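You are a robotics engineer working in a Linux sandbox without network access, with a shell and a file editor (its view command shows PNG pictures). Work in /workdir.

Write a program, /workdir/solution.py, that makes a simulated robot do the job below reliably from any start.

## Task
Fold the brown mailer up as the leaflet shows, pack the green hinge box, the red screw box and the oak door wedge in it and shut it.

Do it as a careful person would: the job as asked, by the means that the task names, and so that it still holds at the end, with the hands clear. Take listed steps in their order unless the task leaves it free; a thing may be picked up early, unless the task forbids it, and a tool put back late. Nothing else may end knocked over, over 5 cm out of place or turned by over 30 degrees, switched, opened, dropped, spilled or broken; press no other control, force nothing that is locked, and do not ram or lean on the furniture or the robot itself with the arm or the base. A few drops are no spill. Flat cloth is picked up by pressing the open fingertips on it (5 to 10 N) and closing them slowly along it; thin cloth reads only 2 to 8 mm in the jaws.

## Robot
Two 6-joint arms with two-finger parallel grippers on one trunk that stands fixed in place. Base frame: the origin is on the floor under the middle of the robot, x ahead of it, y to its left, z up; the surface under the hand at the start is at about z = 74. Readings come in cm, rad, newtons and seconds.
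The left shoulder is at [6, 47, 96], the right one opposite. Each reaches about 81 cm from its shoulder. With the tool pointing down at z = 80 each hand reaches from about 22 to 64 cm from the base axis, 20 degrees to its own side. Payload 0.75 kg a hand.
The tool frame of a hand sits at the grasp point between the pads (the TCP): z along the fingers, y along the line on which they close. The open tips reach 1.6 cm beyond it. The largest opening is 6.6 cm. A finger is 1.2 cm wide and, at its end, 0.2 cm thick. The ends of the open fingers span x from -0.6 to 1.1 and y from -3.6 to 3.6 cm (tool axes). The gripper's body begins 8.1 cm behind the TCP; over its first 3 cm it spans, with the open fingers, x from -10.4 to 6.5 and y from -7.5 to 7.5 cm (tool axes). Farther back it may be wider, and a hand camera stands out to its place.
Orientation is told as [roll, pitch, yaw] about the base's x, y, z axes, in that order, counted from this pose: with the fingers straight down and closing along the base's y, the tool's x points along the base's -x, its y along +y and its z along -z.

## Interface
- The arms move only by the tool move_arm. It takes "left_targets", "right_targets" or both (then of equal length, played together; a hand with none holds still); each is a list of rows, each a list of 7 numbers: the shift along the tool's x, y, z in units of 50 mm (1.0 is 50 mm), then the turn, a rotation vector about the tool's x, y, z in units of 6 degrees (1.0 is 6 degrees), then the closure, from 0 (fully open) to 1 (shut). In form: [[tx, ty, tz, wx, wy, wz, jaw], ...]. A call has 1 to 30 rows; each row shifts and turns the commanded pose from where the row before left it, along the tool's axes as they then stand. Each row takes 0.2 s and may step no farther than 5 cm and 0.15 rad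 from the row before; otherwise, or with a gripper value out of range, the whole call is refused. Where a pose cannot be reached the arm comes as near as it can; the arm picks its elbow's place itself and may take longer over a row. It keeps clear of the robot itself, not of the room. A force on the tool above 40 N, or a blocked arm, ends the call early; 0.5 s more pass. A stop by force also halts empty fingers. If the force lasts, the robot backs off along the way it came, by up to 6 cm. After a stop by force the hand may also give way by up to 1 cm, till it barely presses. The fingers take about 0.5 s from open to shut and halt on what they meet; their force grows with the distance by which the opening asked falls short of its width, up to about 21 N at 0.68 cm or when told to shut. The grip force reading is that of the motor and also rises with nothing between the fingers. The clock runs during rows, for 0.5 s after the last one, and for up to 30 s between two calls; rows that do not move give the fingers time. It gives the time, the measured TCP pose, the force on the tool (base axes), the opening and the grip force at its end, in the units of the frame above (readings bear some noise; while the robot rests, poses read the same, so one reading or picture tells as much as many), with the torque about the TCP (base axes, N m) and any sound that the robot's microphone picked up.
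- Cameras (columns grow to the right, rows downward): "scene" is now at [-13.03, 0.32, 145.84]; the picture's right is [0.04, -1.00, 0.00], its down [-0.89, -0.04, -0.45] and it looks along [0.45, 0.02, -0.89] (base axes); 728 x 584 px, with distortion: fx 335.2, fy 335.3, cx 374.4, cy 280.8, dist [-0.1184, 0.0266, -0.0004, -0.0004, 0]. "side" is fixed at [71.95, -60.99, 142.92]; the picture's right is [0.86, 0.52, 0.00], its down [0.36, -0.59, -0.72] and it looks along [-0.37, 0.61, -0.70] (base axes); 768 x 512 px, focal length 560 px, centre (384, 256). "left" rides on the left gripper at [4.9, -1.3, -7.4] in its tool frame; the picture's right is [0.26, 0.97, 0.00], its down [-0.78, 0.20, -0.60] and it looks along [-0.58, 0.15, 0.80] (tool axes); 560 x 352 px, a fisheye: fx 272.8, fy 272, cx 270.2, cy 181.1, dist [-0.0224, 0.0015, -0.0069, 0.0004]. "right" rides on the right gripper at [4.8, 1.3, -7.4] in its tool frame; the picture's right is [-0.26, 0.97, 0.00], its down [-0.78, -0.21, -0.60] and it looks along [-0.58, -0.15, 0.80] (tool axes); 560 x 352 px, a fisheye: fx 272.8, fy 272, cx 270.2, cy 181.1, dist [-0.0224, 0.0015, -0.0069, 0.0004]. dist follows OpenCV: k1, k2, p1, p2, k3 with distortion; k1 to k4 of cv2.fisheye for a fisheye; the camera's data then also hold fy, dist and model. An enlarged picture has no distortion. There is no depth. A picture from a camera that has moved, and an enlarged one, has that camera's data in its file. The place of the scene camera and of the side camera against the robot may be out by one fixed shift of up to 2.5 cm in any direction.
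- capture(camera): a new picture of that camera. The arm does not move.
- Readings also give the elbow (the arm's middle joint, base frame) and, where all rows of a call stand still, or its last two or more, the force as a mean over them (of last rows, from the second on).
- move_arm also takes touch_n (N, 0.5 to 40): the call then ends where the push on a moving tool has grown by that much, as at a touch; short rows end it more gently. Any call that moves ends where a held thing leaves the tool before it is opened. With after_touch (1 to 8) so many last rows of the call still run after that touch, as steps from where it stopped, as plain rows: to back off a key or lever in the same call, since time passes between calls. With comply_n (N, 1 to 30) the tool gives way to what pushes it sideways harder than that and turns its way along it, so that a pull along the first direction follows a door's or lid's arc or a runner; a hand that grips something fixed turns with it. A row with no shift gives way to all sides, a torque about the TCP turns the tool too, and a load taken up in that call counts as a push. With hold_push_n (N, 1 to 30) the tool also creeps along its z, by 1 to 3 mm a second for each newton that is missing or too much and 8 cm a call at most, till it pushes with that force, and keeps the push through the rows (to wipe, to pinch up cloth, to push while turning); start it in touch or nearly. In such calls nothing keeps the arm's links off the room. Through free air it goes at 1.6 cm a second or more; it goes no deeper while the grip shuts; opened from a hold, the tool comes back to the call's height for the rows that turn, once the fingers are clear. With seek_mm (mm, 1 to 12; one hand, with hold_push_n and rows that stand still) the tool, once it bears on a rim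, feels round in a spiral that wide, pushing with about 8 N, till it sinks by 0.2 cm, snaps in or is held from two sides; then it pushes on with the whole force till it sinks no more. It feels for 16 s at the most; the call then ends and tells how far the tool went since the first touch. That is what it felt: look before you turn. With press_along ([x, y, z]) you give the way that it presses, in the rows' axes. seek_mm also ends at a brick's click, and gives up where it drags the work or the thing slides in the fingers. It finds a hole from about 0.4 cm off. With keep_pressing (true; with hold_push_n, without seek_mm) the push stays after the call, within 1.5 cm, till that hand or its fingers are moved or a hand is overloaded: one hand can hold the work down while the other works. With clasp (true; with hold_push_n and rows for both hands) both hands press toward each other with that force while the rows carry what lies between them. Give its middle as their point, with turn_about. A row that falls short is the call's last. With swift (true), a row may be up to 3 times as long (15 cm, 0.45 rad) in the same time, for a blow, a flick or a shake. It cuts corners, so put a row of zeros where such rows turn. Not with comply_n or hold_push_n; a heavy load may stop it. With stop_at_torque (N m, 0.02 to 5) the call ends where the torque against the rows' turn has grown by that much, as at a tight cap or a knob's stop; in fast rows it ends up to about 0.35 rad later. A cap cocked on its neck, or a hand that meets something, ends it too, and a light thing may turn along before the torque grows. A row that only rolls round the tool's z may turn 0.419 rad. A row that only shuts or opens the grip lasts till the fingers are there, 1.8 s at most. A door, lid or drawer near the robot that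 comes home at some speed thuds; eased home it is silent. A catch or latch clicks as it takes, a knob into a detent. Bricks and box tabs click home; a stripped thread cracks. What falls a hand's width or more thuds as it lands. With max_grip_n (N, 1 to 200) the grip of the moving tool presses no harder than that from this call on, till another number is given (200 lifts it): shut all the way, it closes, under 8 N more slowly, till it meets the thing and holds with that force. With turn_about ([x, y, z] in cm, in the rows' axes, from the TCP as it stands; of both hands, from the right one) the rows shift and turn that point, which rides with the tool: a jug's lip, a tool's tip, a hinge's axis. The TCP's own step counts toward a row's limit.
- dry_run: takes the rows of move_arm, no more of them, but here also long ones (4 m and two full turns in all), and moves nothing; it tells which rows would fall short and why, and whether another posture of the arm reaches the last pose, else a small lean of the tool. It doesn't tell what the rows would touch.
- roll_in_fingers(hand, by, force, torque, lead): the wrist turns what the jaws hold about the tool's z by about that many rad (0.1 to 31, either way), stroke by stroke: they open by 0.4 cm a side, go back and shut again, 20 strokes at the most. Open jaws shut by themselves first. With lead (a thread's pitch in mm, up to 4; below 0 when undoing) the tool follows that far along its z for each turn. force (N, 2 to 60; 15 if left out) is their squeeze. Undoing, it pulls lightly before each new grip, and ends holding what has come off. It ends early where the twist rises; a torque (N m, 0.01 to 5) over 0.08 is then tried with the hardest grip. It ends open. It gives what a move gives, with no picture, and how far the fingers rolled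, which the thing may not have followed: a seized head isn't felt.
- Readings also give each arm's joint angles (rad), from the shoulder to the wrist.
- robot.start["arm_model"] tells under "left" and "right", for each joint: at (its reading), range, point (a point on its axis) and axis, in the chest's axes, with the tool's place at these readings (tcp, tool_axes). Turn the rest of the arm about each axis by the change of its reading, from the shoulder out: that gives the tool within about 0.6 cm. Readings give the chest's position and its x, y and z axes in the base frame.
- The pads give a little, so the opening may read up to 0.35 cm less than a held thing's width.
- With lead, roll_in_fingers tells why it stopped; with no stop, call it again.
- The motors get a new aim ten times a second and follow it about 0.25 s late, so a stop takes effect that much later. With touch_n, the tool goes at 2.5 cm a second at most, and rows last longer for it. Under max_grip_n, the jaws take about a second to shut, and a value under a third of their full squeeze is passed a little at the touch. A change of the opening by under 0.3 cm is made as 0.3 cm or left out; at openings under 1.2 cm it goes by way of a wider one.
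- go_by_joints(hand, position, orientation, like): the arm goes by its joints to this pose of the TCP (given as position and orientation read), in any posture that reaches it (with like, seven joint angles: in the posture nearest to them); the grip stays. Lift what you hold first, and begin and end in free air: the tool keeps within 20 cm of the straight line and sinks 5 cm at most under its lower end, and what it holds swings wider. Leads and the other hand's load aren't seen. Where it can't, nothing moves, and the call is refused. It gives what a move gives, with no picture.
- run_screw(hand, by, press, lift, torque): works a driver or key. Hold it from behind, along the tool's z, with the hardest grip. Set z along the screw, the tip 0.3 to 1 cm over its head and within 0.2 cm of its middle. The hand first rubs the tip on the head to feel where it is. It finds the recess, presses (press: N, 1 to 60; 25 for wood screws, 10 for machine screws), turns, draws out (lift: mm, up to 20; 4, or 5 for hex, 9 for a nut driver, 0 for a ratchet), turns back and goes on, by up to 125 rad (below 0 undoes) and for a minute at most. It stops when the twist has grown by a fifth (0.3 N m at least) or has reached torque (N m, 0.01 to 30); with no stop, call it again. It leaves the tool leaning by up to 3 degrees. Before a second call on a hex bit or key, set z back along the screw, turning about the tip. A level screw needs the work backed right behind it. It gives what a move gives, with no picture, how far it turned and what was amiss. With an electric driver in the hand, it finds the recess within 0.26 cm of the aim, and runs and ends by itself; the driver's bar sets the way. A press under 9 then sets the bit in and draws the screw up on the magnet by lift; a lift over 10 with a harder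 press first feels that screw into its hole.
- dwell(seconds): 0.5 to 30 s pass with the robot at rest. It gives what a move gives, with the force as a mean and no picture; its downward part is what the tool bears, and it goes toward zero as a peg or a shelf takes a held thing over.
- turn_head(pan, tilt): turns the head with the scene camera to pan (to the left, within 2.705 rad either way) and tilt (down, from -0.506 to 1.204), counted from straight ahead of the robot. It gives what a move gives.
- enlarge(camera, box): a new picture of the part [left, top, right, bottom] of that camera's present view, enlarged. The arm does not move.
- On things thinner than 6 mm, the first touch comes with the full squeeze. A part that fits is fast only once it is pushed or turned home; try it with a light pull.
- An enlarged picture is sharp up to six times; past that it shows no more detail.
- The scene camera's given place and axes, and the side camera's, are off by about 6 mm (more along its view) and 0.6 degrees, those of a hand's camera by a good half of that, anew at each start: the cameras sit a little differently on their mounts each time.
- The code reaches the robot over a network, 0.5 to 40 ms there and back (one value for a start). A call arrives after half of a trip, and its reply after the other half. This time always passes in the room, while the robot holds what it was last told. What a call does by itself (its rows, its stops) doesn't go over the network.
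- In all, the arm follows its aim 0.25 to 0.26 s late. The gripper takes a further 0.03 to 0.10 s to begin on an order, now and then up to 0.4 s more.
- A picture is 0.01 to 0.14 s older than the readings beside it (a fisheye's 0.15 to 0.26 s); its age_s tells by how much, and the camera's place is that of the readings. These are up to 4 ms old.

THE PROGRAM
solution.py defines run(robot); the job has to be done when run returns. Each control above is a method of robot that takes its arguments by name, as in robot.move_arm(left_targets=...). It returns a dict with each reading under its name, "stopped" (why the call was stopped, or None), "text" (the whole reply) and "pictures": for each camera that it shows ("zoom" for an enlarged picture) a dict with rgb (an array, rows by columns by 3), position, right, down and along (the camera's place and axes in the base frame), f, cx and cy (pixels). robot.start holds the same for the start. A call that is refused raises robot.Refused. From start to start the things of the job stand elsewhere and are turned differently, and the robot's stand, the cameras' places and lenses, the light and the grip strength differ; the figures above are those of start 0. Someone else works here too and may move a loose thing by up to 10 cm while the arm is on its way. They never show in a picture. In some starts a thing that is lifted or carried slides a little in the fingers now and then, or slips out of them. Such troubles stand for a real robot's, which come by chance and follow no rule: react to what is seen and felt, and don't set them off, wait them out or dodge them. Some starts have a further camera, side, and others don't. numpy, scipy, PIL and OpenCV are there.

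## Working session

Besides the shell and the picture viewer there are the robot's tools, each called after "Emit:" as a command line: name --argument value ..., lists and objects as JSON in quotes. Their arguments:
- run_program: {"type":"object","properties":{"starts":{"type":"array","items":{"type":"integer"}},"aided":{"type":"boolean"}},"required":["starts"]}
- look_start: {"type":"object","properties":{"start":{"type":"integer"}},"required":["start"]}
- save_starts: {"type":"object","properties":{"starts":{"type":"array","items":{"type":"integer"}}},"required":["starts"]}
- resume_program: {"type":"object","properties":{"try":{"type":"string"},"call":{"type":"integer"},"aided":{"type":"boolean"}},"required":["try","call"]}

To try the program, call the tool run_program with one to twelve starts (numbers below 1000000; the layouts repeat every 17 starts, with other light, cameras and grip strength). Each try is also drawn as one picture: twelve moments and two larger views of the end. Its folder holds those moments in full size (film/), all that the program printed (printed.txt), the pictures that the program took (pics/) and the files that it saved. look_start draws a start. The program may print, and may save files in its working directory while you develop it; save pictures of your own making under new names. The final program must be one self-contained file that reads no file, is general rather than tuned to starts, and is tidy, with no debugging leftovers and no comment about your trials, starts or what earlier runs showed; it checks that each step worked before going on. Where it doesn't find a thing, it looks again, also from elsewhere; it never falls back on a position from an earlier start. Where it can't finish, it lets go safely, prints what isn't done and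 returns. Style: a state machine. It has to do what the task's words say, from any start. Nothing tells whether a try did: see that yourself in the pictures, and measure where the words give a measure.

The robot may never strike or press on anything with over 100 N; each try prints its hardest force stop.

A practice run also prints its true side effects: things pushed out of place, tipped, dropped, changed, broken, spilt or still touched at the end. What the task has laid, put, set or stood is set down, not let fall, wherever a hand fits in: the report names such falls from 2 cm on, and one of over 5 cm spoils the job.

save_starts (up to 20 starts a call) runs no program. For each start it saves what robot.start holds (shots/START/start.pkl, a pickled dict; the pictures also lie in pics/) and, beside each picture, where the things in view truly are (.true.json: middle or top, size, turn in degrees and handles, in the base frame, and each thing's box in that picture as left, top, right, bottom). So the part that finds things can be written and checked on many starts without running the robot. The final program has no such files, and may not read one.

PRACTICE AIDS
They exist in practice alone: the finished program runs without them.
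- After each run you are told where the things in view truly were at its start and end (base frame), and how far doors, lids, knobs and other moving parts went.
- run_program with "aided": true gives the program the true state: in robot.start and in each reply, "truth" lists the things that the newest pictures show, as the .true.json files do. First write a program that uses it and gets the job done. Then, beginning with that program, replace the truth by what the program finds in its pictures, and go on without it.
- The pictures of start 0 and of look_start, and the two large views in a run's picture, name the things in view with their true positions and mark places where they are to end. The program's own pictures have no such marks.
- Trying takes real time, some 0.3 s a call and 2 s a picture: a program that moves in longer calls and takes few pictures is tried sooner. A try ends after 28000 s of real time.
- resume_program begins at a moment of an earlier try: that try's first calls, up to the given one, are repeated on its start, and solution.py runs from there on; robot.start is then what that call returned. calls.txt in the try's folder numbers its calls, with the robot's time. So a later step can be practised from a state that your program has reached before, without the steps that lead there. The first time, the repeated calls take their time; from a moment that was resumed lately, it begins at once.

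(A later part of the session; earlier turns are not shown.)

View /workdir/v/sc0.png

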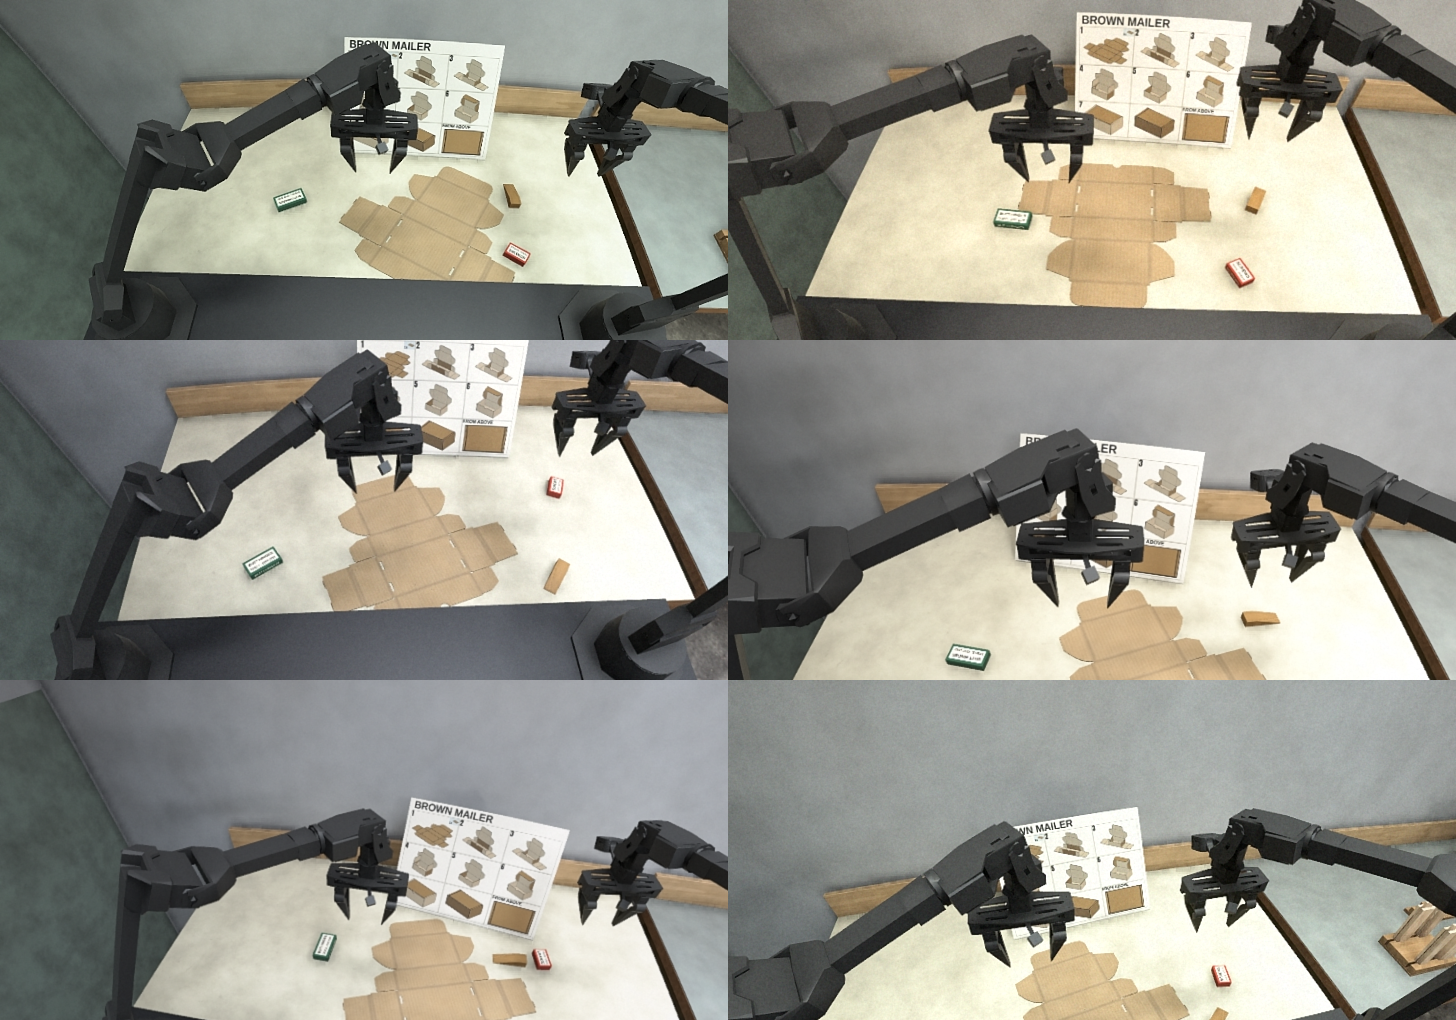

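View /workdir/v/sc1.png

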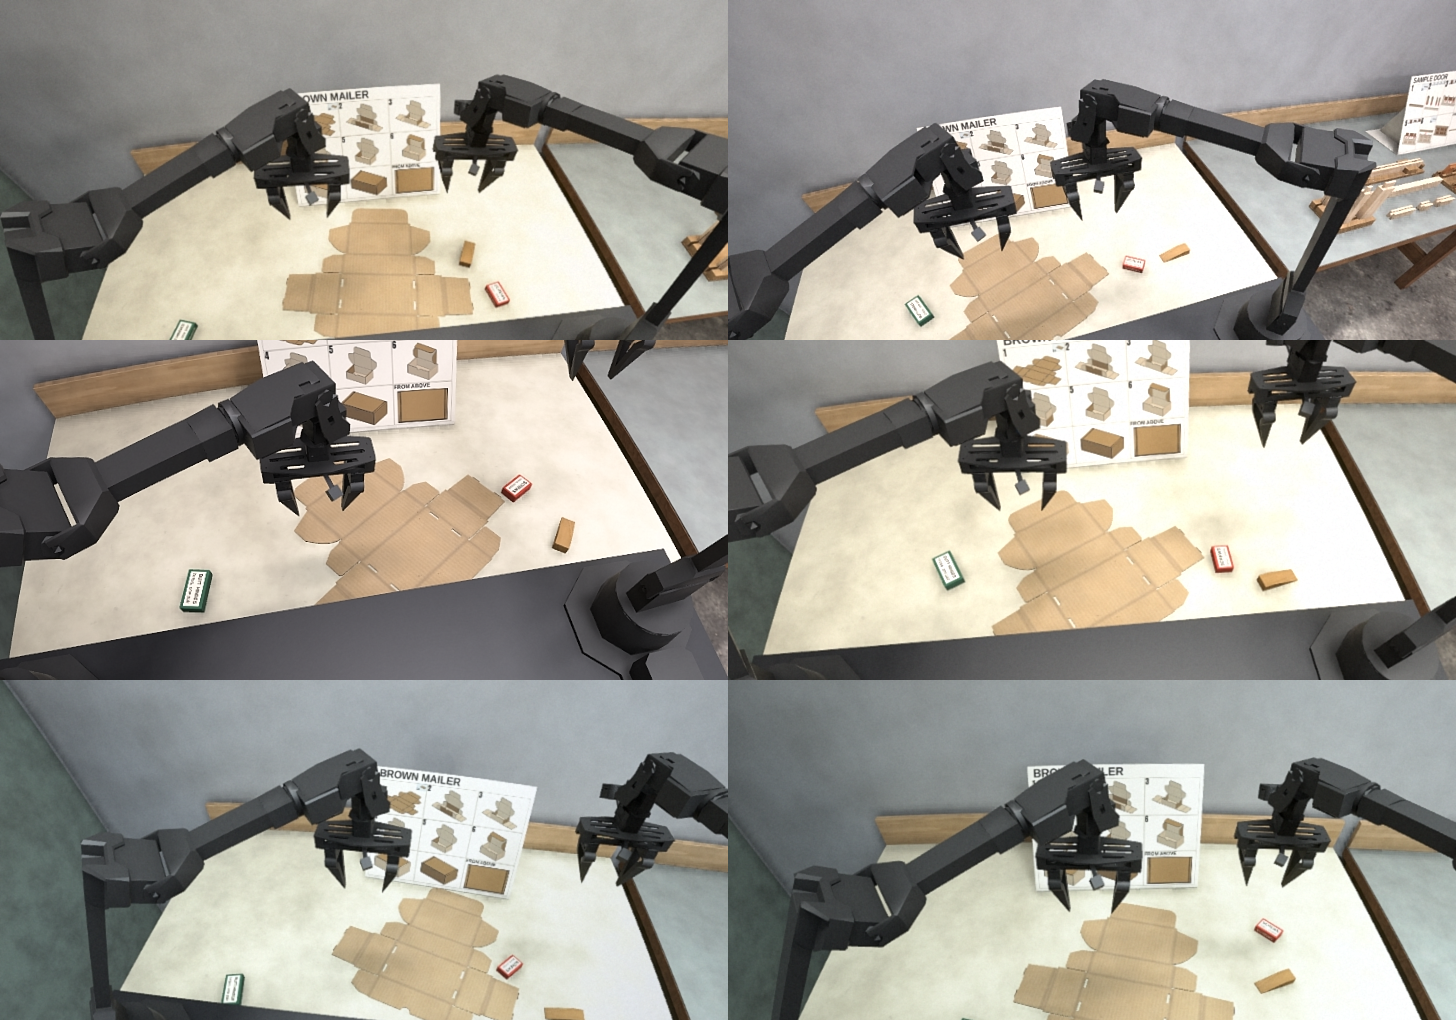

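View /workdir/v/sc2.png

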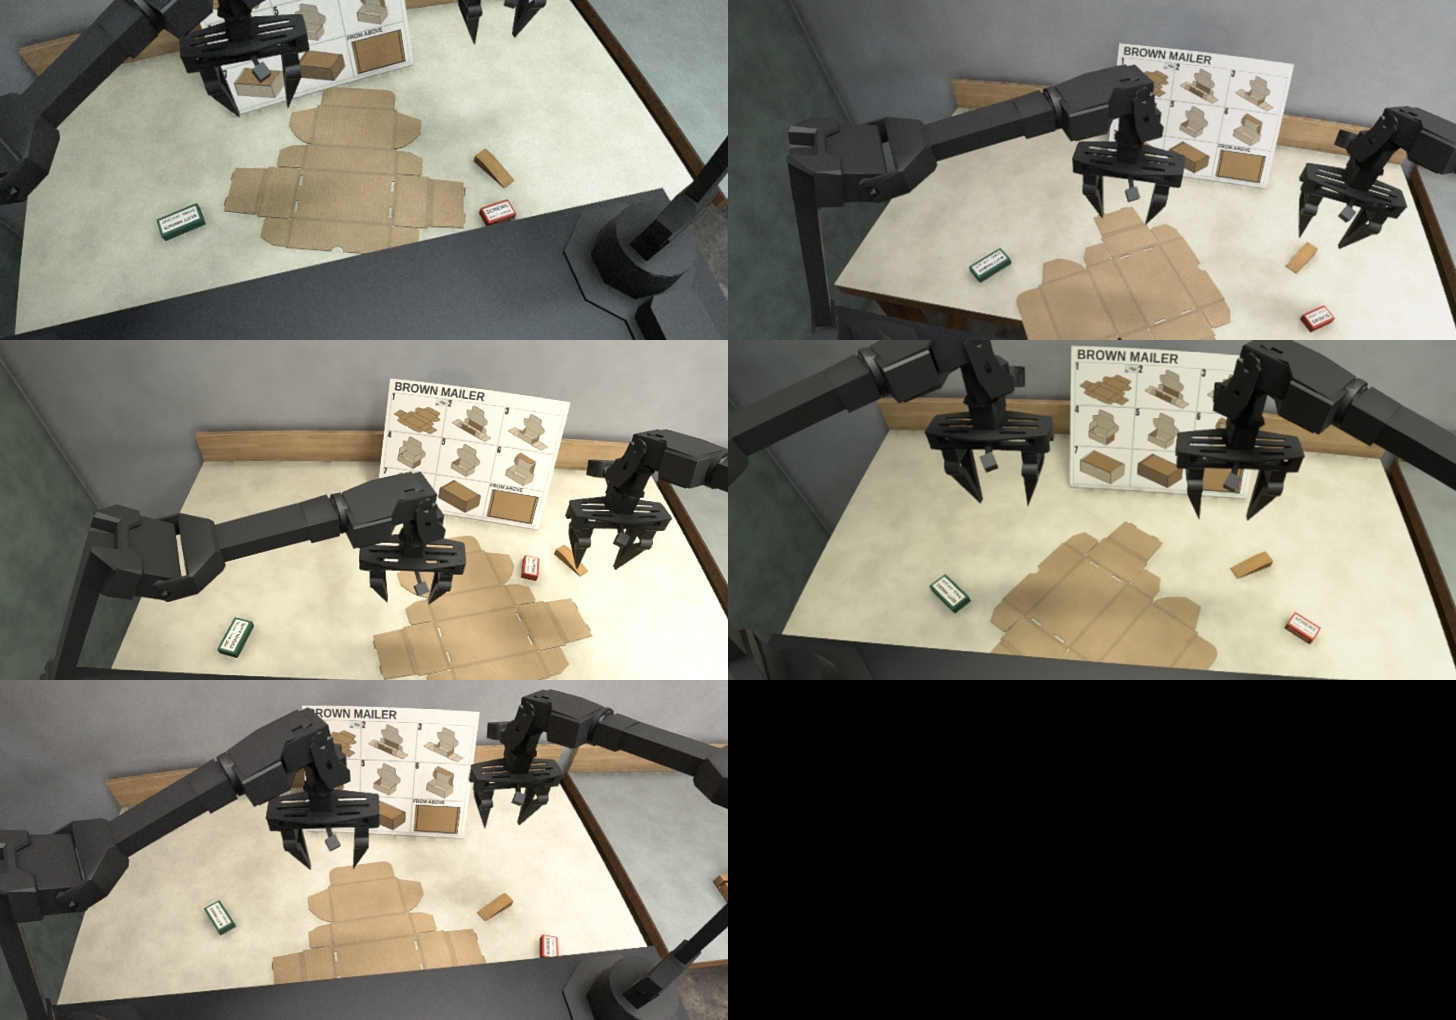

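```bash
cd /workdir; python3 -c "
import json,glob,pickle
for i in range(17):
    T={}
    for f in glob.glob(f'shots/{i}/pics/*.true.json'):
        for t in json.load(open(f))['things']: T[t['name']]=t
    s=pickle.load(open(f'shots/{i}/start.pkl','rb'))
    print(i, list(s['pictures']), s['head pan, tilt'], s['pictures']['scene']['position'], s['chest position'])
    for n in ['brown mailer','green hinge box','red screw box','oak door wedge','brown mailer inside']:
        if n in T: t=T[n]; print('    ',n,t.get('centre',t.get('top')),t['size'],t['yaw'])
    if i==0:
        for n,t in T.items(): print(n, {k:v for k,v in t.items() if k not in('name','box')})
"
cat > solution.py <<'E'
import numpy as np
from PIL import Image
def run(robot):
    p=robot.start['pictures']['scene']
    r=robot.enlarge(camera='scene',box=[1070-728,5,1260-728,155])
    for box in ([345,25,465,85],[410,25,530,85],[345,65,465,125],[410,65,530,125],[345,100,465,160],[410,100,530,160]):
        r=robot.enlarge(camera='scene',box=box)
    print(r['text'])
    print({k:(v if k!='rgb' else v.shape) for k,v in r['pictures']['zoom'].items()})
    print([a for a in dir(robot) if not a.startswith('_')])
E
```

```text
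0 ['scene', 'right', 'left', 'side'] [0.042, 1.103] [-13.03   0.32 145.84] [0.0, 0.01, 96.0]
     brown mailer [31.9, -11.5, 74.1] [19.1, 11.3, 0.3] -119.0
     green hinge box [45.2, 24.6, 74.9] [8.2, 4.2, 1.8] 116.0
     red screw box [30.0, -34.5, 74.9] [5.8, 3.6, 1.8] 57.0
     oak door wedge [49.8, -36.7, 74.9] [8.6, 3.0, 1.9] -179.0
     brown mailer inside [32.3, -11.7, 74.3] [14.7, 8.6] -119.0
brown mailer {'centre': [31.9, -11.5, 74.1], 'size': [19.1, 11.3, 0.3], 'yaw': -119.0, 'tilt': 0, 'foot_top_z': [74.0, 74.3]}
green hinge box {'centre': [45.2, 24.6, 74.9], 'size': [8.2, 4.2, 1.8], 'yaw': 116.0, 'tilt': 0, 'foot_top_z': [74.0, 75.8]}
brown mailer inside {'top': [32.3, -11.7, 74.3], 'size': [14.7, 8.6], 'yaw': -119.0}
red screw box {'centre': [30.0, -34.5, 74.9], 'size': [5.8, 3.6, 1.8], 'yaw': 57.0, 'tilt': 0, 'foot_top_z': [74.0, 75.8]}
oak door wedge {'centre': [49.8, -36.7, 74.9], 'size': [8.6, 3.0, 1.9], 'yaw': -179.0, 'tilt': 0, 'foot_top_z': [74.0, 75.9]}
brown mailer left outer wall {'centre': [38.2, -0.4, 74.1], 'moves': 'turns', 'axis': [0.87, -0.49, 0.0], 'pivot': [36.6, -3.1, 74.1], 'now': -0.0, 'shut_open': [90.0, 0.0]}
brown mailer left wall top {'centre': [39.9, 2.7, 74.1], 'moves': 'turns', 'axis': [0.87, -0.49, 0.0], 'pivot': [39.7, 2.4, 74.1], 'now': 0.0, 'shut_open': [90.0, 0.0]}
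brown mailer left front ear {'centre': [30.1, 3.0, 74.1], 'handles': [[31.4, 4.5, 74.1]], 'moves': 'turns', 'axis': [0.87, -0.49, 0.0], 'pivot': [28.7, 0.9, 74.1], 'now': -0.0, 'shut_open': [90.0, 0.0]}
brown mailer left inner wall {'centre': [41.6, 5.6, 74.1], 'handles': [[42.7, 7.7, 74.1]], 'moves': 'turns', 'axis': [0.87, -0.49, 0.0], 'pivot': [40.1, 2.9, 74.1], 'now': 0.0, 'shut_open': [90.0, 0.0]}
brown mailer left back ear {'centre': [45.2, -5.5, 74.1], 'handles': [[45.9, -3.6, 74.1]], 'moves': 'turns', 'axis': [0.87, -0.49, 0.0], 'pivot': [44.2, -7.8, 74.1], 'now': 0.0, 'shut_open': [90.0, 0.0]}
brown mailer right lid wing {'centre': [41.9, -29.5, 74.1], 'handles': [[41.7, -32.0, 74.1]], 'moves': 'turns', 'axis': [-0.87, 0.49, 0.0], 'pivot': [42.8, -27.3, 74.1], 'now': 0.0, 'shut_open': [90.0, 0.0]}
brown mailer front wall {'centre': [24.3, -7.2, 74.1], 'moves': 'turns', 'axis': [0.49, 0.87, 0.0], 'pivot': [27.0, -8.7, 74.1], 'now': 0.0, 'shut_open': [90.0, 0.0]}
brown mailer right back ear {'centre': [33.7, -26.0, 74.1], 'handles': [[32.4, -27.5, 74.1]], 'moves': 'turns', 'axis': [-0.87, 0.49, 0.0], 'pivot': [35.1, -23.9, 74.1], 'now': 0.0, 'shut_open': [90.0, 0.0]}
brown mailer back wall {'centre': [39.6, -15.8, 74.1], 'moves': 'turns', 'axis': [-0.49, -0.87, 0.0], 'pivot': [36.8, -14.3, 74.1], 'now': -0.0, 'shut_open': [90.0, 0.0]}
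brown mailer right inner wall {'centre': [22.3, -28.6, 74.1], 'handles': [[21.1, -30.6, 74.1]], 'moves': 'turns', 'axis': [-0.87, 0.49, 0.0], 'pivot': [23.8, -25.9, 74.1], 'now': 0.0, 'shut_open': [90.0, 0.0]}
brown mailer left lid wing {'centre': [52.4, -10.7, 74.1], 'handles': [[54.5, -9.3, 74.1]], 'moves': 'turns', 'axis': [0.87, -0.49, 0.0], 'pivot': [51.1, -12.6, 74.1], 'now': 0.0, 'shut_open': [90.0, 0.0]}
1 ['scene', 'right', 'left', 'side'] [0.037, 1.047] [-12.5    0.29 146.29] [-0.0, 0.02, 96.0]
     brown mailer [50.9, -0.6, 74.1] [19.1, 11.3, 0.3] 88.0
     green hinge box [43.8, 22.9, 74.9] [8.2, 4.2, 1.8] -96.0
     red screw box [30.9, -27.8, 74.9] [5.8, 3.6, 1.8] -154.0
     oak door wedge [52.3, -35.0, 74.9] [8.6, 3.0, 1.9] 153.0
     brown mailer inside [50.5, -0.6, 74.3] [14.7, 8.6] 88.0
2 ['scene', 'right', 'left', 'side'] [-0.059, 1.127] [-13.28  -0.44 145.65] [-0.01, -0.0, 95.98]
     brown mailer [33.5, -12.2, 74.1] [19.1, 11.3, 0.3] -72.0
     green hinge box [35.2, 24.6, 74.9] [8.2, 4.2, 1.8] -57.0
     red screw box [56.3, -50.2, 74.9] [5.8, 3.6, 1.8] -22.0
     oak door wedge [28.8, -42.9, 74.9] [8.6, 3.0, 1.9] -35.0
     brown mailer inside [33.9, -12.1, 74.3] [14.7, 8.6] -72.0
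3 ['scene', 'right', 'left', 'side'] [0.033, 0.873] [-11.02   0.32 147.85] [0.01, 0.0, 96.0]
     brown mailer [30.2, -7.9, 74.1] [19.1, 11.3, 0.3] -69.0
     green hinge box [38.0, 30.5, 74.9] [8.2, 4.2, 1.8] 81.0
     red screw box [24.0, -28.1, 74.9] [5.8, 3.6, 1.8] 94.0
     oak door wedge [51.1, -32.6, 74.9] [8.6, 3.0, 1.9] 99.0
     brown mailer inside [30.6, -7.8, 74.3] [14.7, 8.6] -69.0
4 ['scene', 'right', 'left', 'side'] [0.157, 0.892] [-11.29   1.49 147.66] [0.01, 0.0, 96.02]
     brown mailer [35.0, -6.9, 74.1] [19.1, 11.3, 0.3] -73.0
     green hinge box [48.1, 24.5, 74.9] [8.2, 4.2, 1.8] -3.0
     red screw box [53.1, -33.1, 74.9] [5.8, 3.6, 1.8] 8.0
     oak door wedge [51.8, -24.4, 74.9] [8.6, 3.0, 1.9] -90.0
     brown mailer inside [35.4, -6.7, 74.3] [14.7, 8.6] -73.0
5 ['scene', 'right', 'left', 'side'] [-0.218, 0.855] [-11.11  -2.13 148.02] [-0.01, -0.01, 96.01]
     brown mailer [29.8, -7.0, 74.1] [19.1, 11.3, 0.3] -79.0
     green hinge box [30.5, 29.2, 74.9] [8.2, 4.2, 1.8] -118.0
     red screw box [37.9, -42.3, 74.9] [5.8, 3.6, 1.8] -9.0
     oak door wedge [25.5, -35.6, 74.9] [8.6, 3.0, 1.9] 133.0
     brown mailer inside [30.2, -6.9, 74.3] [14.7, 8.6] -79.0
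6 ['scene', 'right', 'left', 'side'] [-0.093, 0.991] [-12.02  -0.81 146.76] [-0.01, 0.01, 96.01]
     brown mailer [32.4, -5.9, 74.1] [19.1, 11.3, 0.3] -98.0
     green hinge box [24.9, 40.8, 74.9] [8.2, 4.2, 1.8] -17.0
     red screw box [28.6, -34.8, 74.9] [5.8, 3.6, 1.8] -167.0
     oak door wedge [42.0, -30.8, 74.9] [8.6, 3.0, 1.9] 155.0
     brown mailer inside [32.8, -5.9, 74.3] [14.7, 8.6] -98.0
7 ['scene', 'right', 'left', 'side'] [-0.307, 0.96] [-12.14  -2.71 147.03] [0.02, 0.01, 95.99]
     brown mailer [33.9, 0.9, 74.1] [19.1, 11.3, 0.3] -67.0
     green hinge box [41.0, 29.5, 74.9] [8.2, 4.2, 1.8] 27.0
     red screw box [38.5, -29.4, 74.9] [5.8, 3.6, 1.8] -124.0
     oak door wedge [39.0, -42.3, 74.9] [8.6, 3.0, 1.9] -84.0
     brown mailer inside [34.2, 1.0, 74.3] [14.7, 8.6] -67.0
8 ['scene', 'right', 'left', 'side'] [-0.188, 1.159] [-13.69  -1.34 145.43] [0.01, 0.01, 95.98]
     brown mailer [30.6, -17.4, 74.1] [19.1, 11.3, 0.3] -56.0
     green hinge box [29.1, 25.2, 74.9] [8.2, 4.2, 1.8] 167.0
     red screw box [41.7, -42.2, 74.9] [5.8, 3.6, 1.8] 121.0
     oak door wedge [29.1, -48.5, 74.9] [8.6, 3.0, 1.9] 144.0
     brown mailer inside [30.9, -17.2, 74.3] [14.7, 8.6] -56.0
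9 ['scene', 'right', 'left', 'side'] [-0.093, 1.103] [-13.05  -0.7  145.84] [-0.0, -0.0, 95.98]
     brown mailer [30.3, -3.5, 74.1] [19.1, 11.3, 0.3] -62.0
     green hinge box [38.0, 28.5, 74.9] [8.2, 4.2, 1.8] -155.0
     red screw box [35.1, -29.3, 74.9] [5.8, 3.6, 1.8] -1.0
     oak door wedge [29.4, -40.3, 74.9] [8.6, 3.0, 1.9] 103.0
     brown mailer inside [30.6, -3.3, 74.3] [14.7, 8.6] -62.0
10 ['scene', 'right', 'left', 'side'] [0.108, 0.983] [-11.97   0.95 146.83] [-0.0, 0.01, 96.0]
     brown mailer [36.0, -6.6, 74.1] [19.1, 11.3, 0.3] -109.0
     green hinge box [25.1, 37.7, 74.9] [8.2, 4.2, 1.8] -169.0
     red screw box [39.1, -27.7, 74.9] [5.8, 3.6, 1.8] 135.0
     oak door wedge [27.3, -39.4, 74.9] [8.6, 3.0, 1.9] -94.0
     brown mailer inside [36.4, -6.7, 74.3] [14.7, 8.6] -109.0
11 ['scene', 'right', 'left', 'side'] [0.009, 0.923] [-1.1420e+01  9.0000e-02  1.4737e+02] [-0.0, -0.0, 96.0]
     brown mailer [33.0, -2.6, 74.1] [19.1, 11.3, 0.3] -102.0
     green hinge box [23.7, 29.1, 74.9] [8.2, 4.2, 1.8] 166.0
     red screw box [52.8, -38.0, 74.9] [5.8, 3.6, 1.8] -134.0
     oak door wedge [38.0, -35.9, 74.9] [8.6, 3.0, 1.9] -71.0
     brown mailer inside [33.4, -2.7, 74.3] [14.7, 8.6] -102.0
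12 ['scene', 'right', 'left', 'side'] [-0.244, 1.162] [-13.81  -1.72 145.41] [0.01, -0.02, 96.02]
     brown mailer [35.3, -6.4, 74.1] [19.1, 11.3, 0.3] -109.0
     green hinge box [37.1, 24.8, 74.9] [8.2, 4.2, 1.8] 102.0
     red screw box [24.1, -33.1, 74.9] [5.8, 3.6, 1.8] -84.0
     oak door wedge [34.1, -36.4, 74.9] [8.6, 3.0, 1.9] 25.0
     brown mailer inside [35.7, -6.5, 74.3] [14.7, 8.6] -109.0
13 ['scene', 'right', 'left', 'side'] [0.206, 0.941] [-11.75   1.86 147.2 ] [0.0, 0.01, 95.98]
     brown mailer [41.3, 3.1, 74.1] [19.1, 11.3, 0.3] 33.0
     green hinge box [38.4, 38.8, 74.9] [8.2, 4.2, 1.8] 142.0
     red screw box [38.4, -31.0, 74.9] [5.8, 3.6, 1.8] 125.0
     oak door wedge [54.3, -29.0, 74.9] [8.6, 3.0, 1.9] -35.0
     brown mailer inside [41.0, 3.5, 74.3] [14.7, 8.6] 33.0
14 ['scene', 'right', 'left', 'side'] [0.047, 0.972] [-11.84   0.42 146.92] [0.01, 0.01, 96.01]
     brown mailer [33.1, -19.5, 74.1] [19.1, 11.3, 0.3] -76.0
     green hinge box [30.4, 32.0, 74.9] [8.2, 4.2, 1.8] 167.0
     red screw box [51.7, -32.1, 74.9] [5.8, 3.6, 1.8] 167.0
     oak door wedge [54.7, -42.8, 74.9] [8.6, 3.0, 1.9] 35.0
     brown mailer inside [33.5, -19.4, 74.3] [14.7, 8.6] -76.0
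15 ['scene', 'right', 'left', 'side'] [0.075, 1.047] [-12.52   0.62 146.28] [-0.0, -0.01, 96.0]
     brown mailer [35.2, 7.9, 74.1] [19.1, 11.3, 0.3] 147.0
     green hinge box [34.0, 33.8, 74.9] [8.2, 4.2, 1.8] 51.0
     red screw box [32.0, -36.4, 74.9] [5.8, 3.6, 1.8] -125.0
     oak door wedge [46.5, -27.6, 74.9] [8.6, 3.0, 1.9] -62.0
     brown mailer inside [35.0, 7.6, 74.3] [14.7, 8.6] 147.0
16 ['scene', 'right', 'left', 'side'] [-0.11, 1.059] [-12.65  -0.88 146.19] [0.01, -0.01, 95.99]
     brown mailer [25.1, -4.5, 74.1] [19.1, 11.3, 0.3] -87.0
     green hinge box [40.8, 31.1, 74.9] [8.2, 4.2, 1.8] 30.0
     red screw box [24.1, -42.5, 74.9] [5.8, 3.6, 1.8] -18.0
     oak door wedge [36.5, -33.3, 74.9] [8.6, 3.0, 1.9] -63.0
     brown mailer inside [25.5, -4.4, 74.3] [14.7, 8.6] -87.0
```

Emit:
run_program --starts '[1]'

```text
start 1: the program ran to its end; ended at 0 s after 7 calls; force stops 0; side effects: none; picture: runs/002_start1/film.png
truly, at the start (base frame, cm): brown mailer middle [50.9, -0.6, 74.1], turned 88.0 degrees; green hinge box middle [43.8, 22.9, 74.9], turned -96.0 degrees; brown mailer inside top [50.5, -0.6, 74.3], turned 88.0 degrees; red screw box middle [30.9, -27.8, 74.9], turned -154.0 degrees; oak door wedge middle [52.3, -35.0, 74.9], turned 153.0 degrees; brown mailer right lid wing middle [33.7, 10.7, 74.1], turned to 0.0 degrees (shut 90.0, open 0.0); brown mailer right back ear middle [42.5, 11.4, 74.1], turned to 0.0 degrees (shut 90.0, open 0.0); brown mailer lid middle [33.4, -0.1, 74.1], turned to -0.0 degrees (shut 90.0, open 0.0); brown mailer tuck flap middle [25.2, 0.1, 74.1], turned to -0.0 degrees (shut 90.0, open 0.0); brown mailer back wall middle [42.1, -0.4, 74.1], turned to -0.0 degrees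 (shut 90.0, open 0.0); brown mailer right outer wall middle [51.2, 12.1, 74.1], turned to -0.0 degrees (shut 90.0, open 0.0); brown mailer left inner wall middle [50.3, -20.3, 74.1], turned to 0.0 degrees (shut 90.0, open 0.0); brown mailer right wall top middle [51.3, 15.6, 74.1], turned to 0.0 degrees (shut 90.0, open 0.0); brown mailer left wall top middle [50.4, -16.8, 74.1], turned to 0.0 degrees (shut 90.0, open 0.0); brown mailer right inner wall middle [51.4, 19.0, 74.1], turned to 0.0 degrees (shut 90.0, open 0.0); brown mailer left back ear middle [41.9, -12.1, 74.1], turned to 0.0 degrees (shut 90.0, open 0.0)
truly, at the end (base frame, cm): brown mailer middle [50.9, -0.6, 74.1], turned 88.0 degrees; green hinge box middle [43.8, 22.9, 74.9], turned -96.0 degrees; brown mailer inside top [50.5, -0.6, 74.3], turned 88.0 degrees; red screw box middle [30.9, -27.8, 74.9], turned -154.0 degrees; oak door wedge middle [52.3, -35.0, 74.9], turned 153.0 degrees; brown mailer right lid wing middle [33.7, 10.7, 74.1], turned to 0.0 degrees (shut 90.0, open 0.0); brown mailer right back ear middle [42.5, 11.4, 74.1], turned to 0.0 degrees (shut 90.0, open 0.0); brown mailer lid middle [33.4, -0.1, 74.1], turned to -0.0 degrees (shut 90.0, open 0.0); brown mailer tuck flap middle [25.2, 0.1, 74.1], turned to -0.0 degrees (shut 90.0, open 0.0); brown mailer back wall middle [42.1, -0.4, 74.1], turned to -0.0 degrees (shut 90.0, open 0.0); brown mailer right outer wall middle [51.2, 12.1, 74.1], turned to -0.0 degrees (shut 90.0, open 0.0); brown mailer left inner wall middle [50.3, -20.3, 74.1], turned to 0.0 degrees (shut 90.0, open 0.0); brown mailer right wall top middle [51.3, 15.6, 74.1], turned to 0.0 degrees (shut 90.0, open 0.0); brown mailer left wall top middle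 [50.4, -16.8, 74.1], turned to 0.0 degrees (shut 90.0, open 0.0); brown mailer right inner wall middle [51.4, 19.0, 74.1], turned to 0.0 degrees (shut 90.0, open 0.0); brown mailer left back ear middle [41.9, -12.1, 74.1], turned to 0.0 degrees (shut 90.0, open 0.0)
truly, parts that move: brown mailer right lid wing turns from 90 (shut) to 0 (open) degrees: 0 at the start, 0 to 0 on the way, 0 at the end; brown mailer right back ear turns from 90 (shut) to 0 (open) degrees: 0 at the start, 0 to 0 on the way, 0 at the end; brown mailer lid turns from 90 (shut) to 0 (open) degrees: -0 at the start, -0 to -0 on the way, -0 at the end; brown mailer tuck flap turns from 90 (shut) to 0 (open) degrees: -0 at the start, -0 to -0 on the way, -0 at the end; brown mailer back wall turns from 90 (shut) to 0 (open) degrees: -0 at the start, -0 to -0 on the way, -0 at the end; brown mailer right outer wall turns from 90 (shut) to 0 (open) degrees: -0 at the start, -0 to -0 on the way, -0 at the end; brown mailer left inner wall turns from 90 (shut) to 0 (open) degrees: 0 at the start, 0 to 0 on the way, 0 at the end; brown mailer right wall top turns from 90 (shut) to 0 (open) degrees: 0 at the start, 0 to 0 on the way, 0 at the end
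5.76 times; it has an f, cx and cy of its own
{'position': array([-12.5 ,   0.3 , 146.29]), 'right': array([ 0.0362, -0.9993,  0.    ]), 'down': array([-0.8653, -0.0313, -0.5003]), 'along': array([ 0.4999,  0.0181, -0.8659]), 'f': 2304.6, 'cx': -207.6, 'cy': 1185.1, 'age_s': 0.101, 'rgb': (581, 728, 3)}
['Refused', 'start']
```

```bash
cd /workdir; ls -R runs/002_start1 | head -60; cat runs/002_start1/calls.txt
```

```text
runs/002_start1:
calls.txt
film
film.png
pics
printed.txt
solution.py

runs/002_start1/film:
00_0s.png
01_0s.png
02_0s.png
03_0s.png
04_0s.png
05_0s.png
06_0s.png
07_0s.png
08_0s.png
09_0s.png
10_0s.png
11_0s.png

runs/002_start1/pics:
000_left.json
000_left.png
000_right.json
000_right.png
000_scene.json
000_scene.png
000_side.json
000_side.png
001_zoom.json
001_zoom.png
002_zoom.json
002_zoom.png
003_zoom.json
003_zoom.png
004_zoom.json
004_zoom.png
005_zoom.json
005_zoom.png
006_zoom.json
006_zoom.png
007_zoom.json
007_zoom.png
1 0.1 s enlarge
2 0.1 s enlarge
3 0.1 s enlarge
4 0.1 s enlarge
5 0.1 s enlarge
6 0.2 s enlarge
7 0.2 s enlarge
```

View /workdir/runs/002_start1/pics/001_zoom.png

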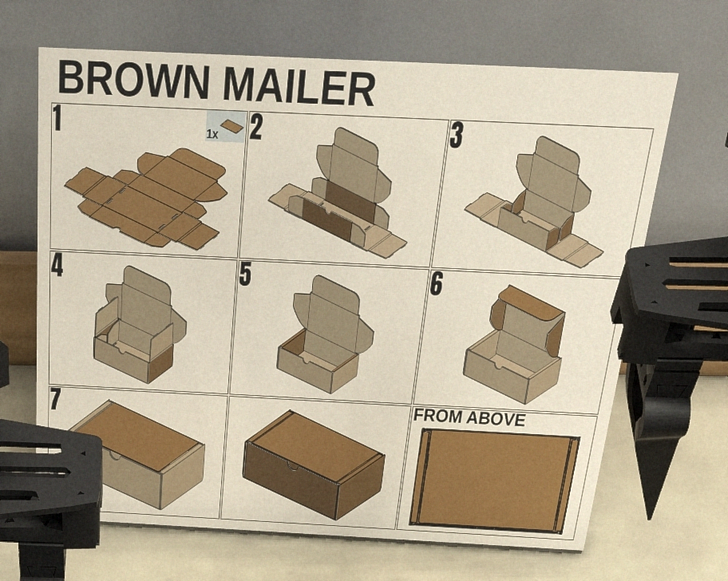

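```bash
cd /workdir; python3 -c "
import cv2,numpy as np
ims=[cv2.imread(f'runs/002_start1/pics/00{i}_zoom.png') for i in range(2,8)]
print([i.shape for i in ims])
h=min(i.shape[0] for i in ims); ims=[i[:h] for i in ims]
cv2.imwrite('v/leaf.png',np.vstack([np.hstack(ims[j*2:j*2+2]) for j in range(3)]))
"
```

```text
[(581, 728, 3), (581, 728, 3), (581, 728, 3), (581, 728, 3), (581, 728, 3), (581, 728, 3)]
```

View /workdir/v/leaf.png

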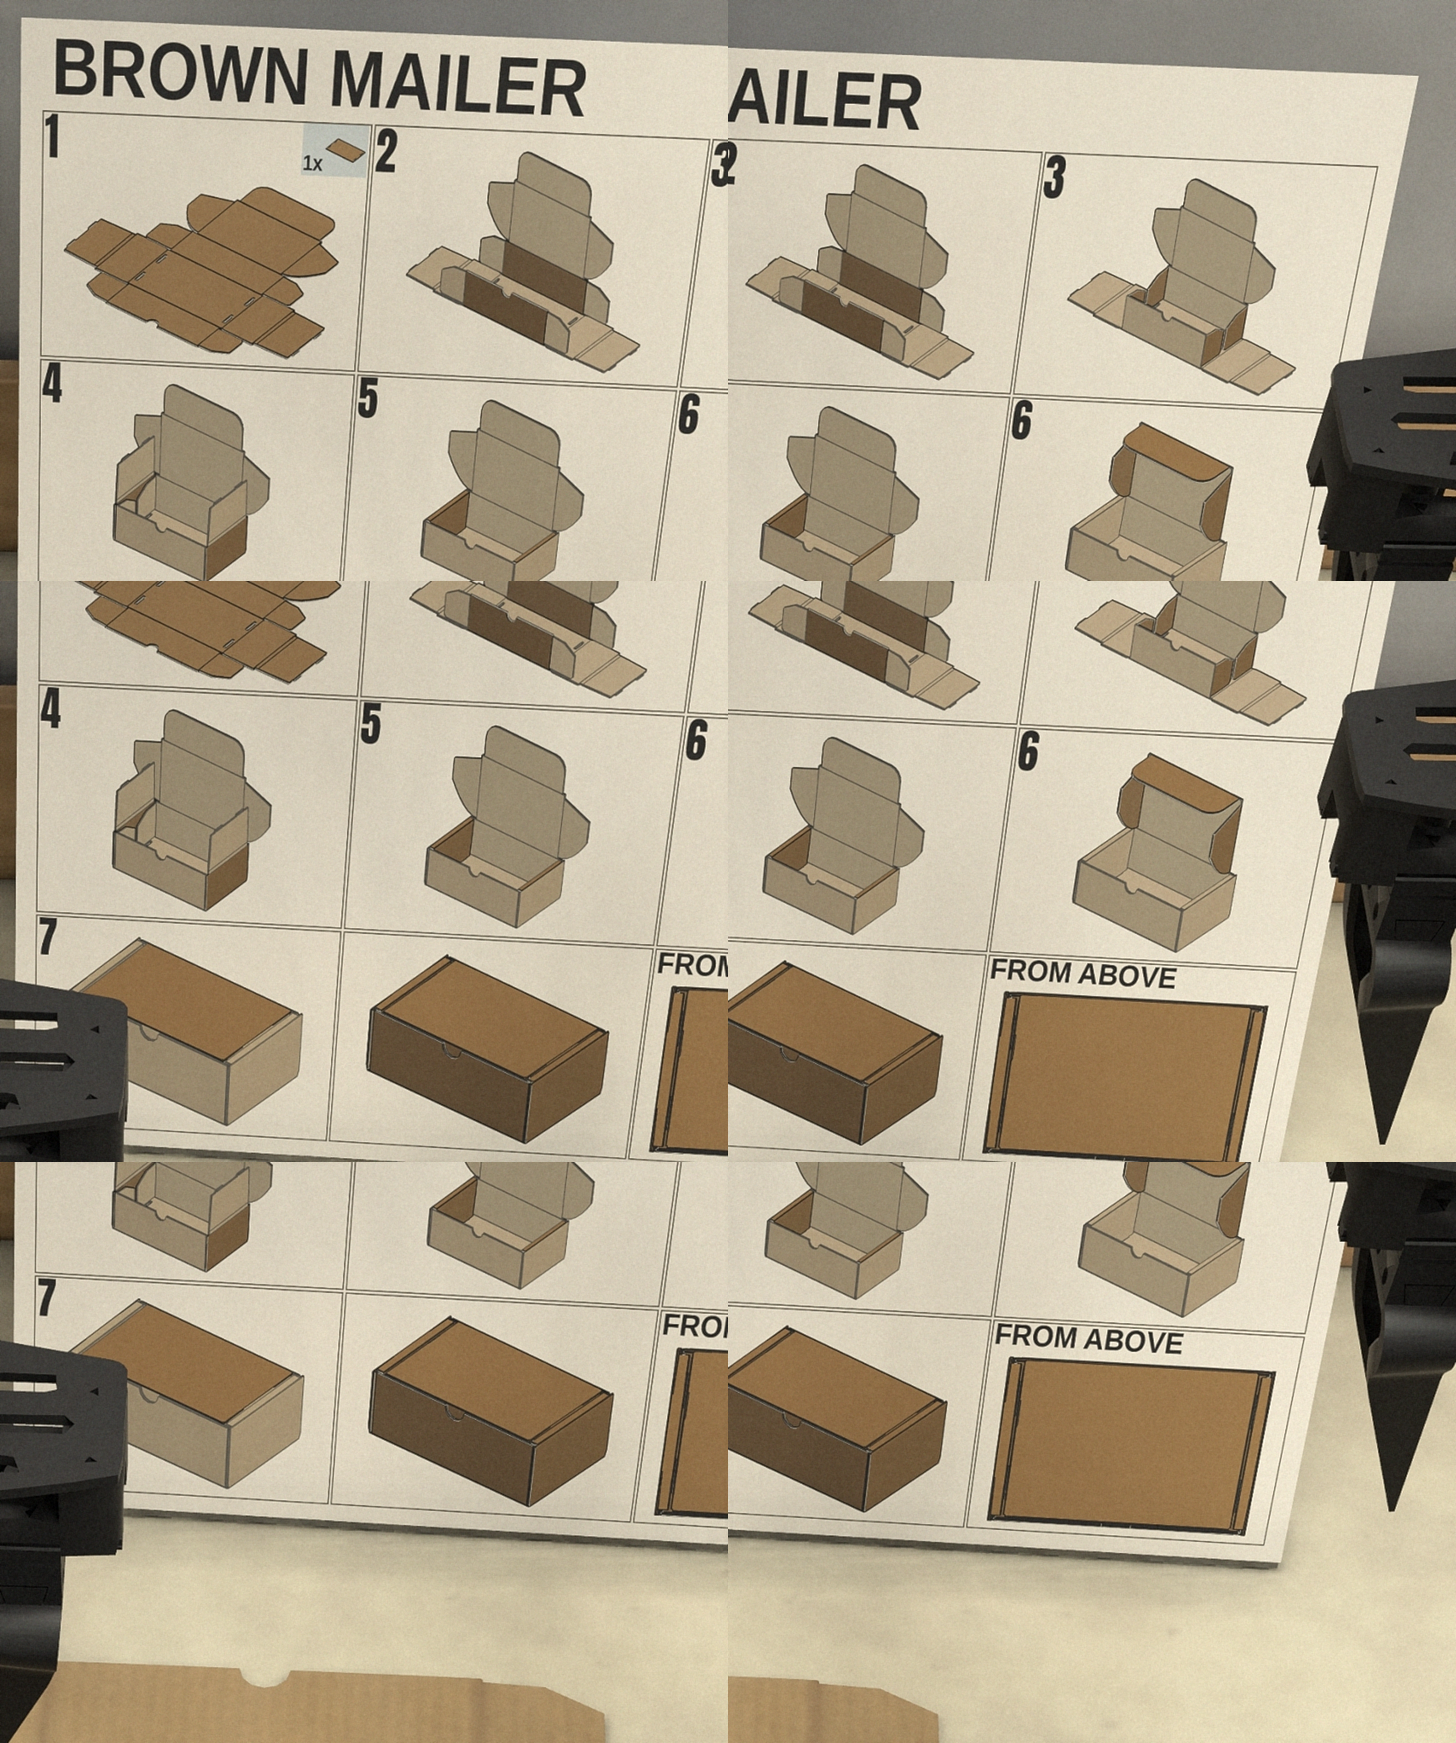

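View /workdir/runs/002_start1/film.png

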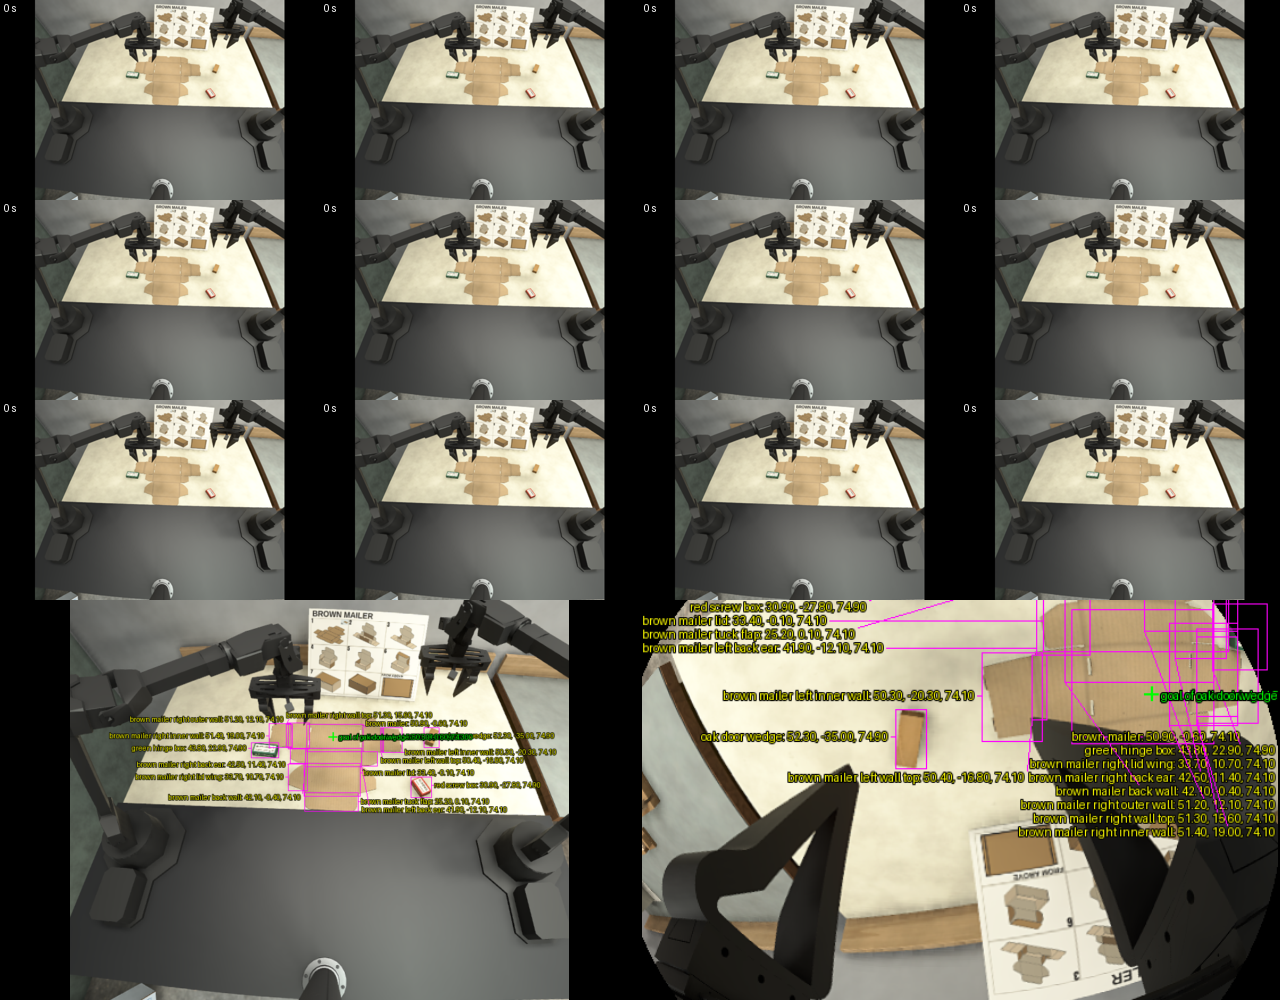

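```bash
cd /workdir; cat > solution.py <<'E'
import numpy as np, time, os, sys
from PIL import Image
def run(robot):
    print(os.getcwd(), os.listdir('.'), os.path.exists('/workdir/geo0.py'))
    t=time.time()
    r=robot.move_arm(left_targets=[[0,0,0.5,0,0,0,0]]*2, right_targets=[[0,0.5,0.5,0,0,0,1]]*2)
    print(time.time()-t)
    print(r['text'], r.keys(), r['pictures'].keys())
    print(r.get('truth'))
    for i in range(3):
        t=time.time()
        r=robot.move_arm(left_targets=[[0,0,0,0,0,0,0]], right_targets=[[0,0,0,0,0,0,1]])
        print(time.time()-t, r['t'], r['left_position'], r['right_position'], r['left_orientation'], r['right_orientation'])
    for i in range(6):
        r=robot.move_arm(left_targets=[[0,0.04,0,0,0,0,0]], right_targets=[[0,0,0.04,0,0,0,1]])
        print(r['t'], r['left_position'], r['right_position'], r['left_orientation'], r['right_orientation'])
    for i in range(6):
        r=robot.move_arm(left_targets=[[0,-0.04,0,0,0,0,0]], right_targets=[[0,0,-0.04,0,0,0,1]])
        print(r['t'], r['left_position'], r['right_position'], r['left_orientation'], r['right_orientation'])
    t=time.time()
    r=robot.capture(camera='side'); print(time.time()-t, r['text'], r.keys())
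    r=robot.dry_run(left_targets=[[-4,0,0,0,0,0,0],[-4,0,0,0,0,0,0]]); print(r)
    r=robot.dwell(seconds=0.5); print(r)
    r=robot.enlarge(camera='side',box=[300,0,520,220])
    r=robot.enlarge(camera='side',box=[100,200,400,500])
    r=robot.enlarge(camera='scene',box=[310,80,440,210])
    r=robot.enlarge(camera='scene',box=[510,80,640,210])
    r=robot.capture(camera='right')
E
```

```text
(no output)
```

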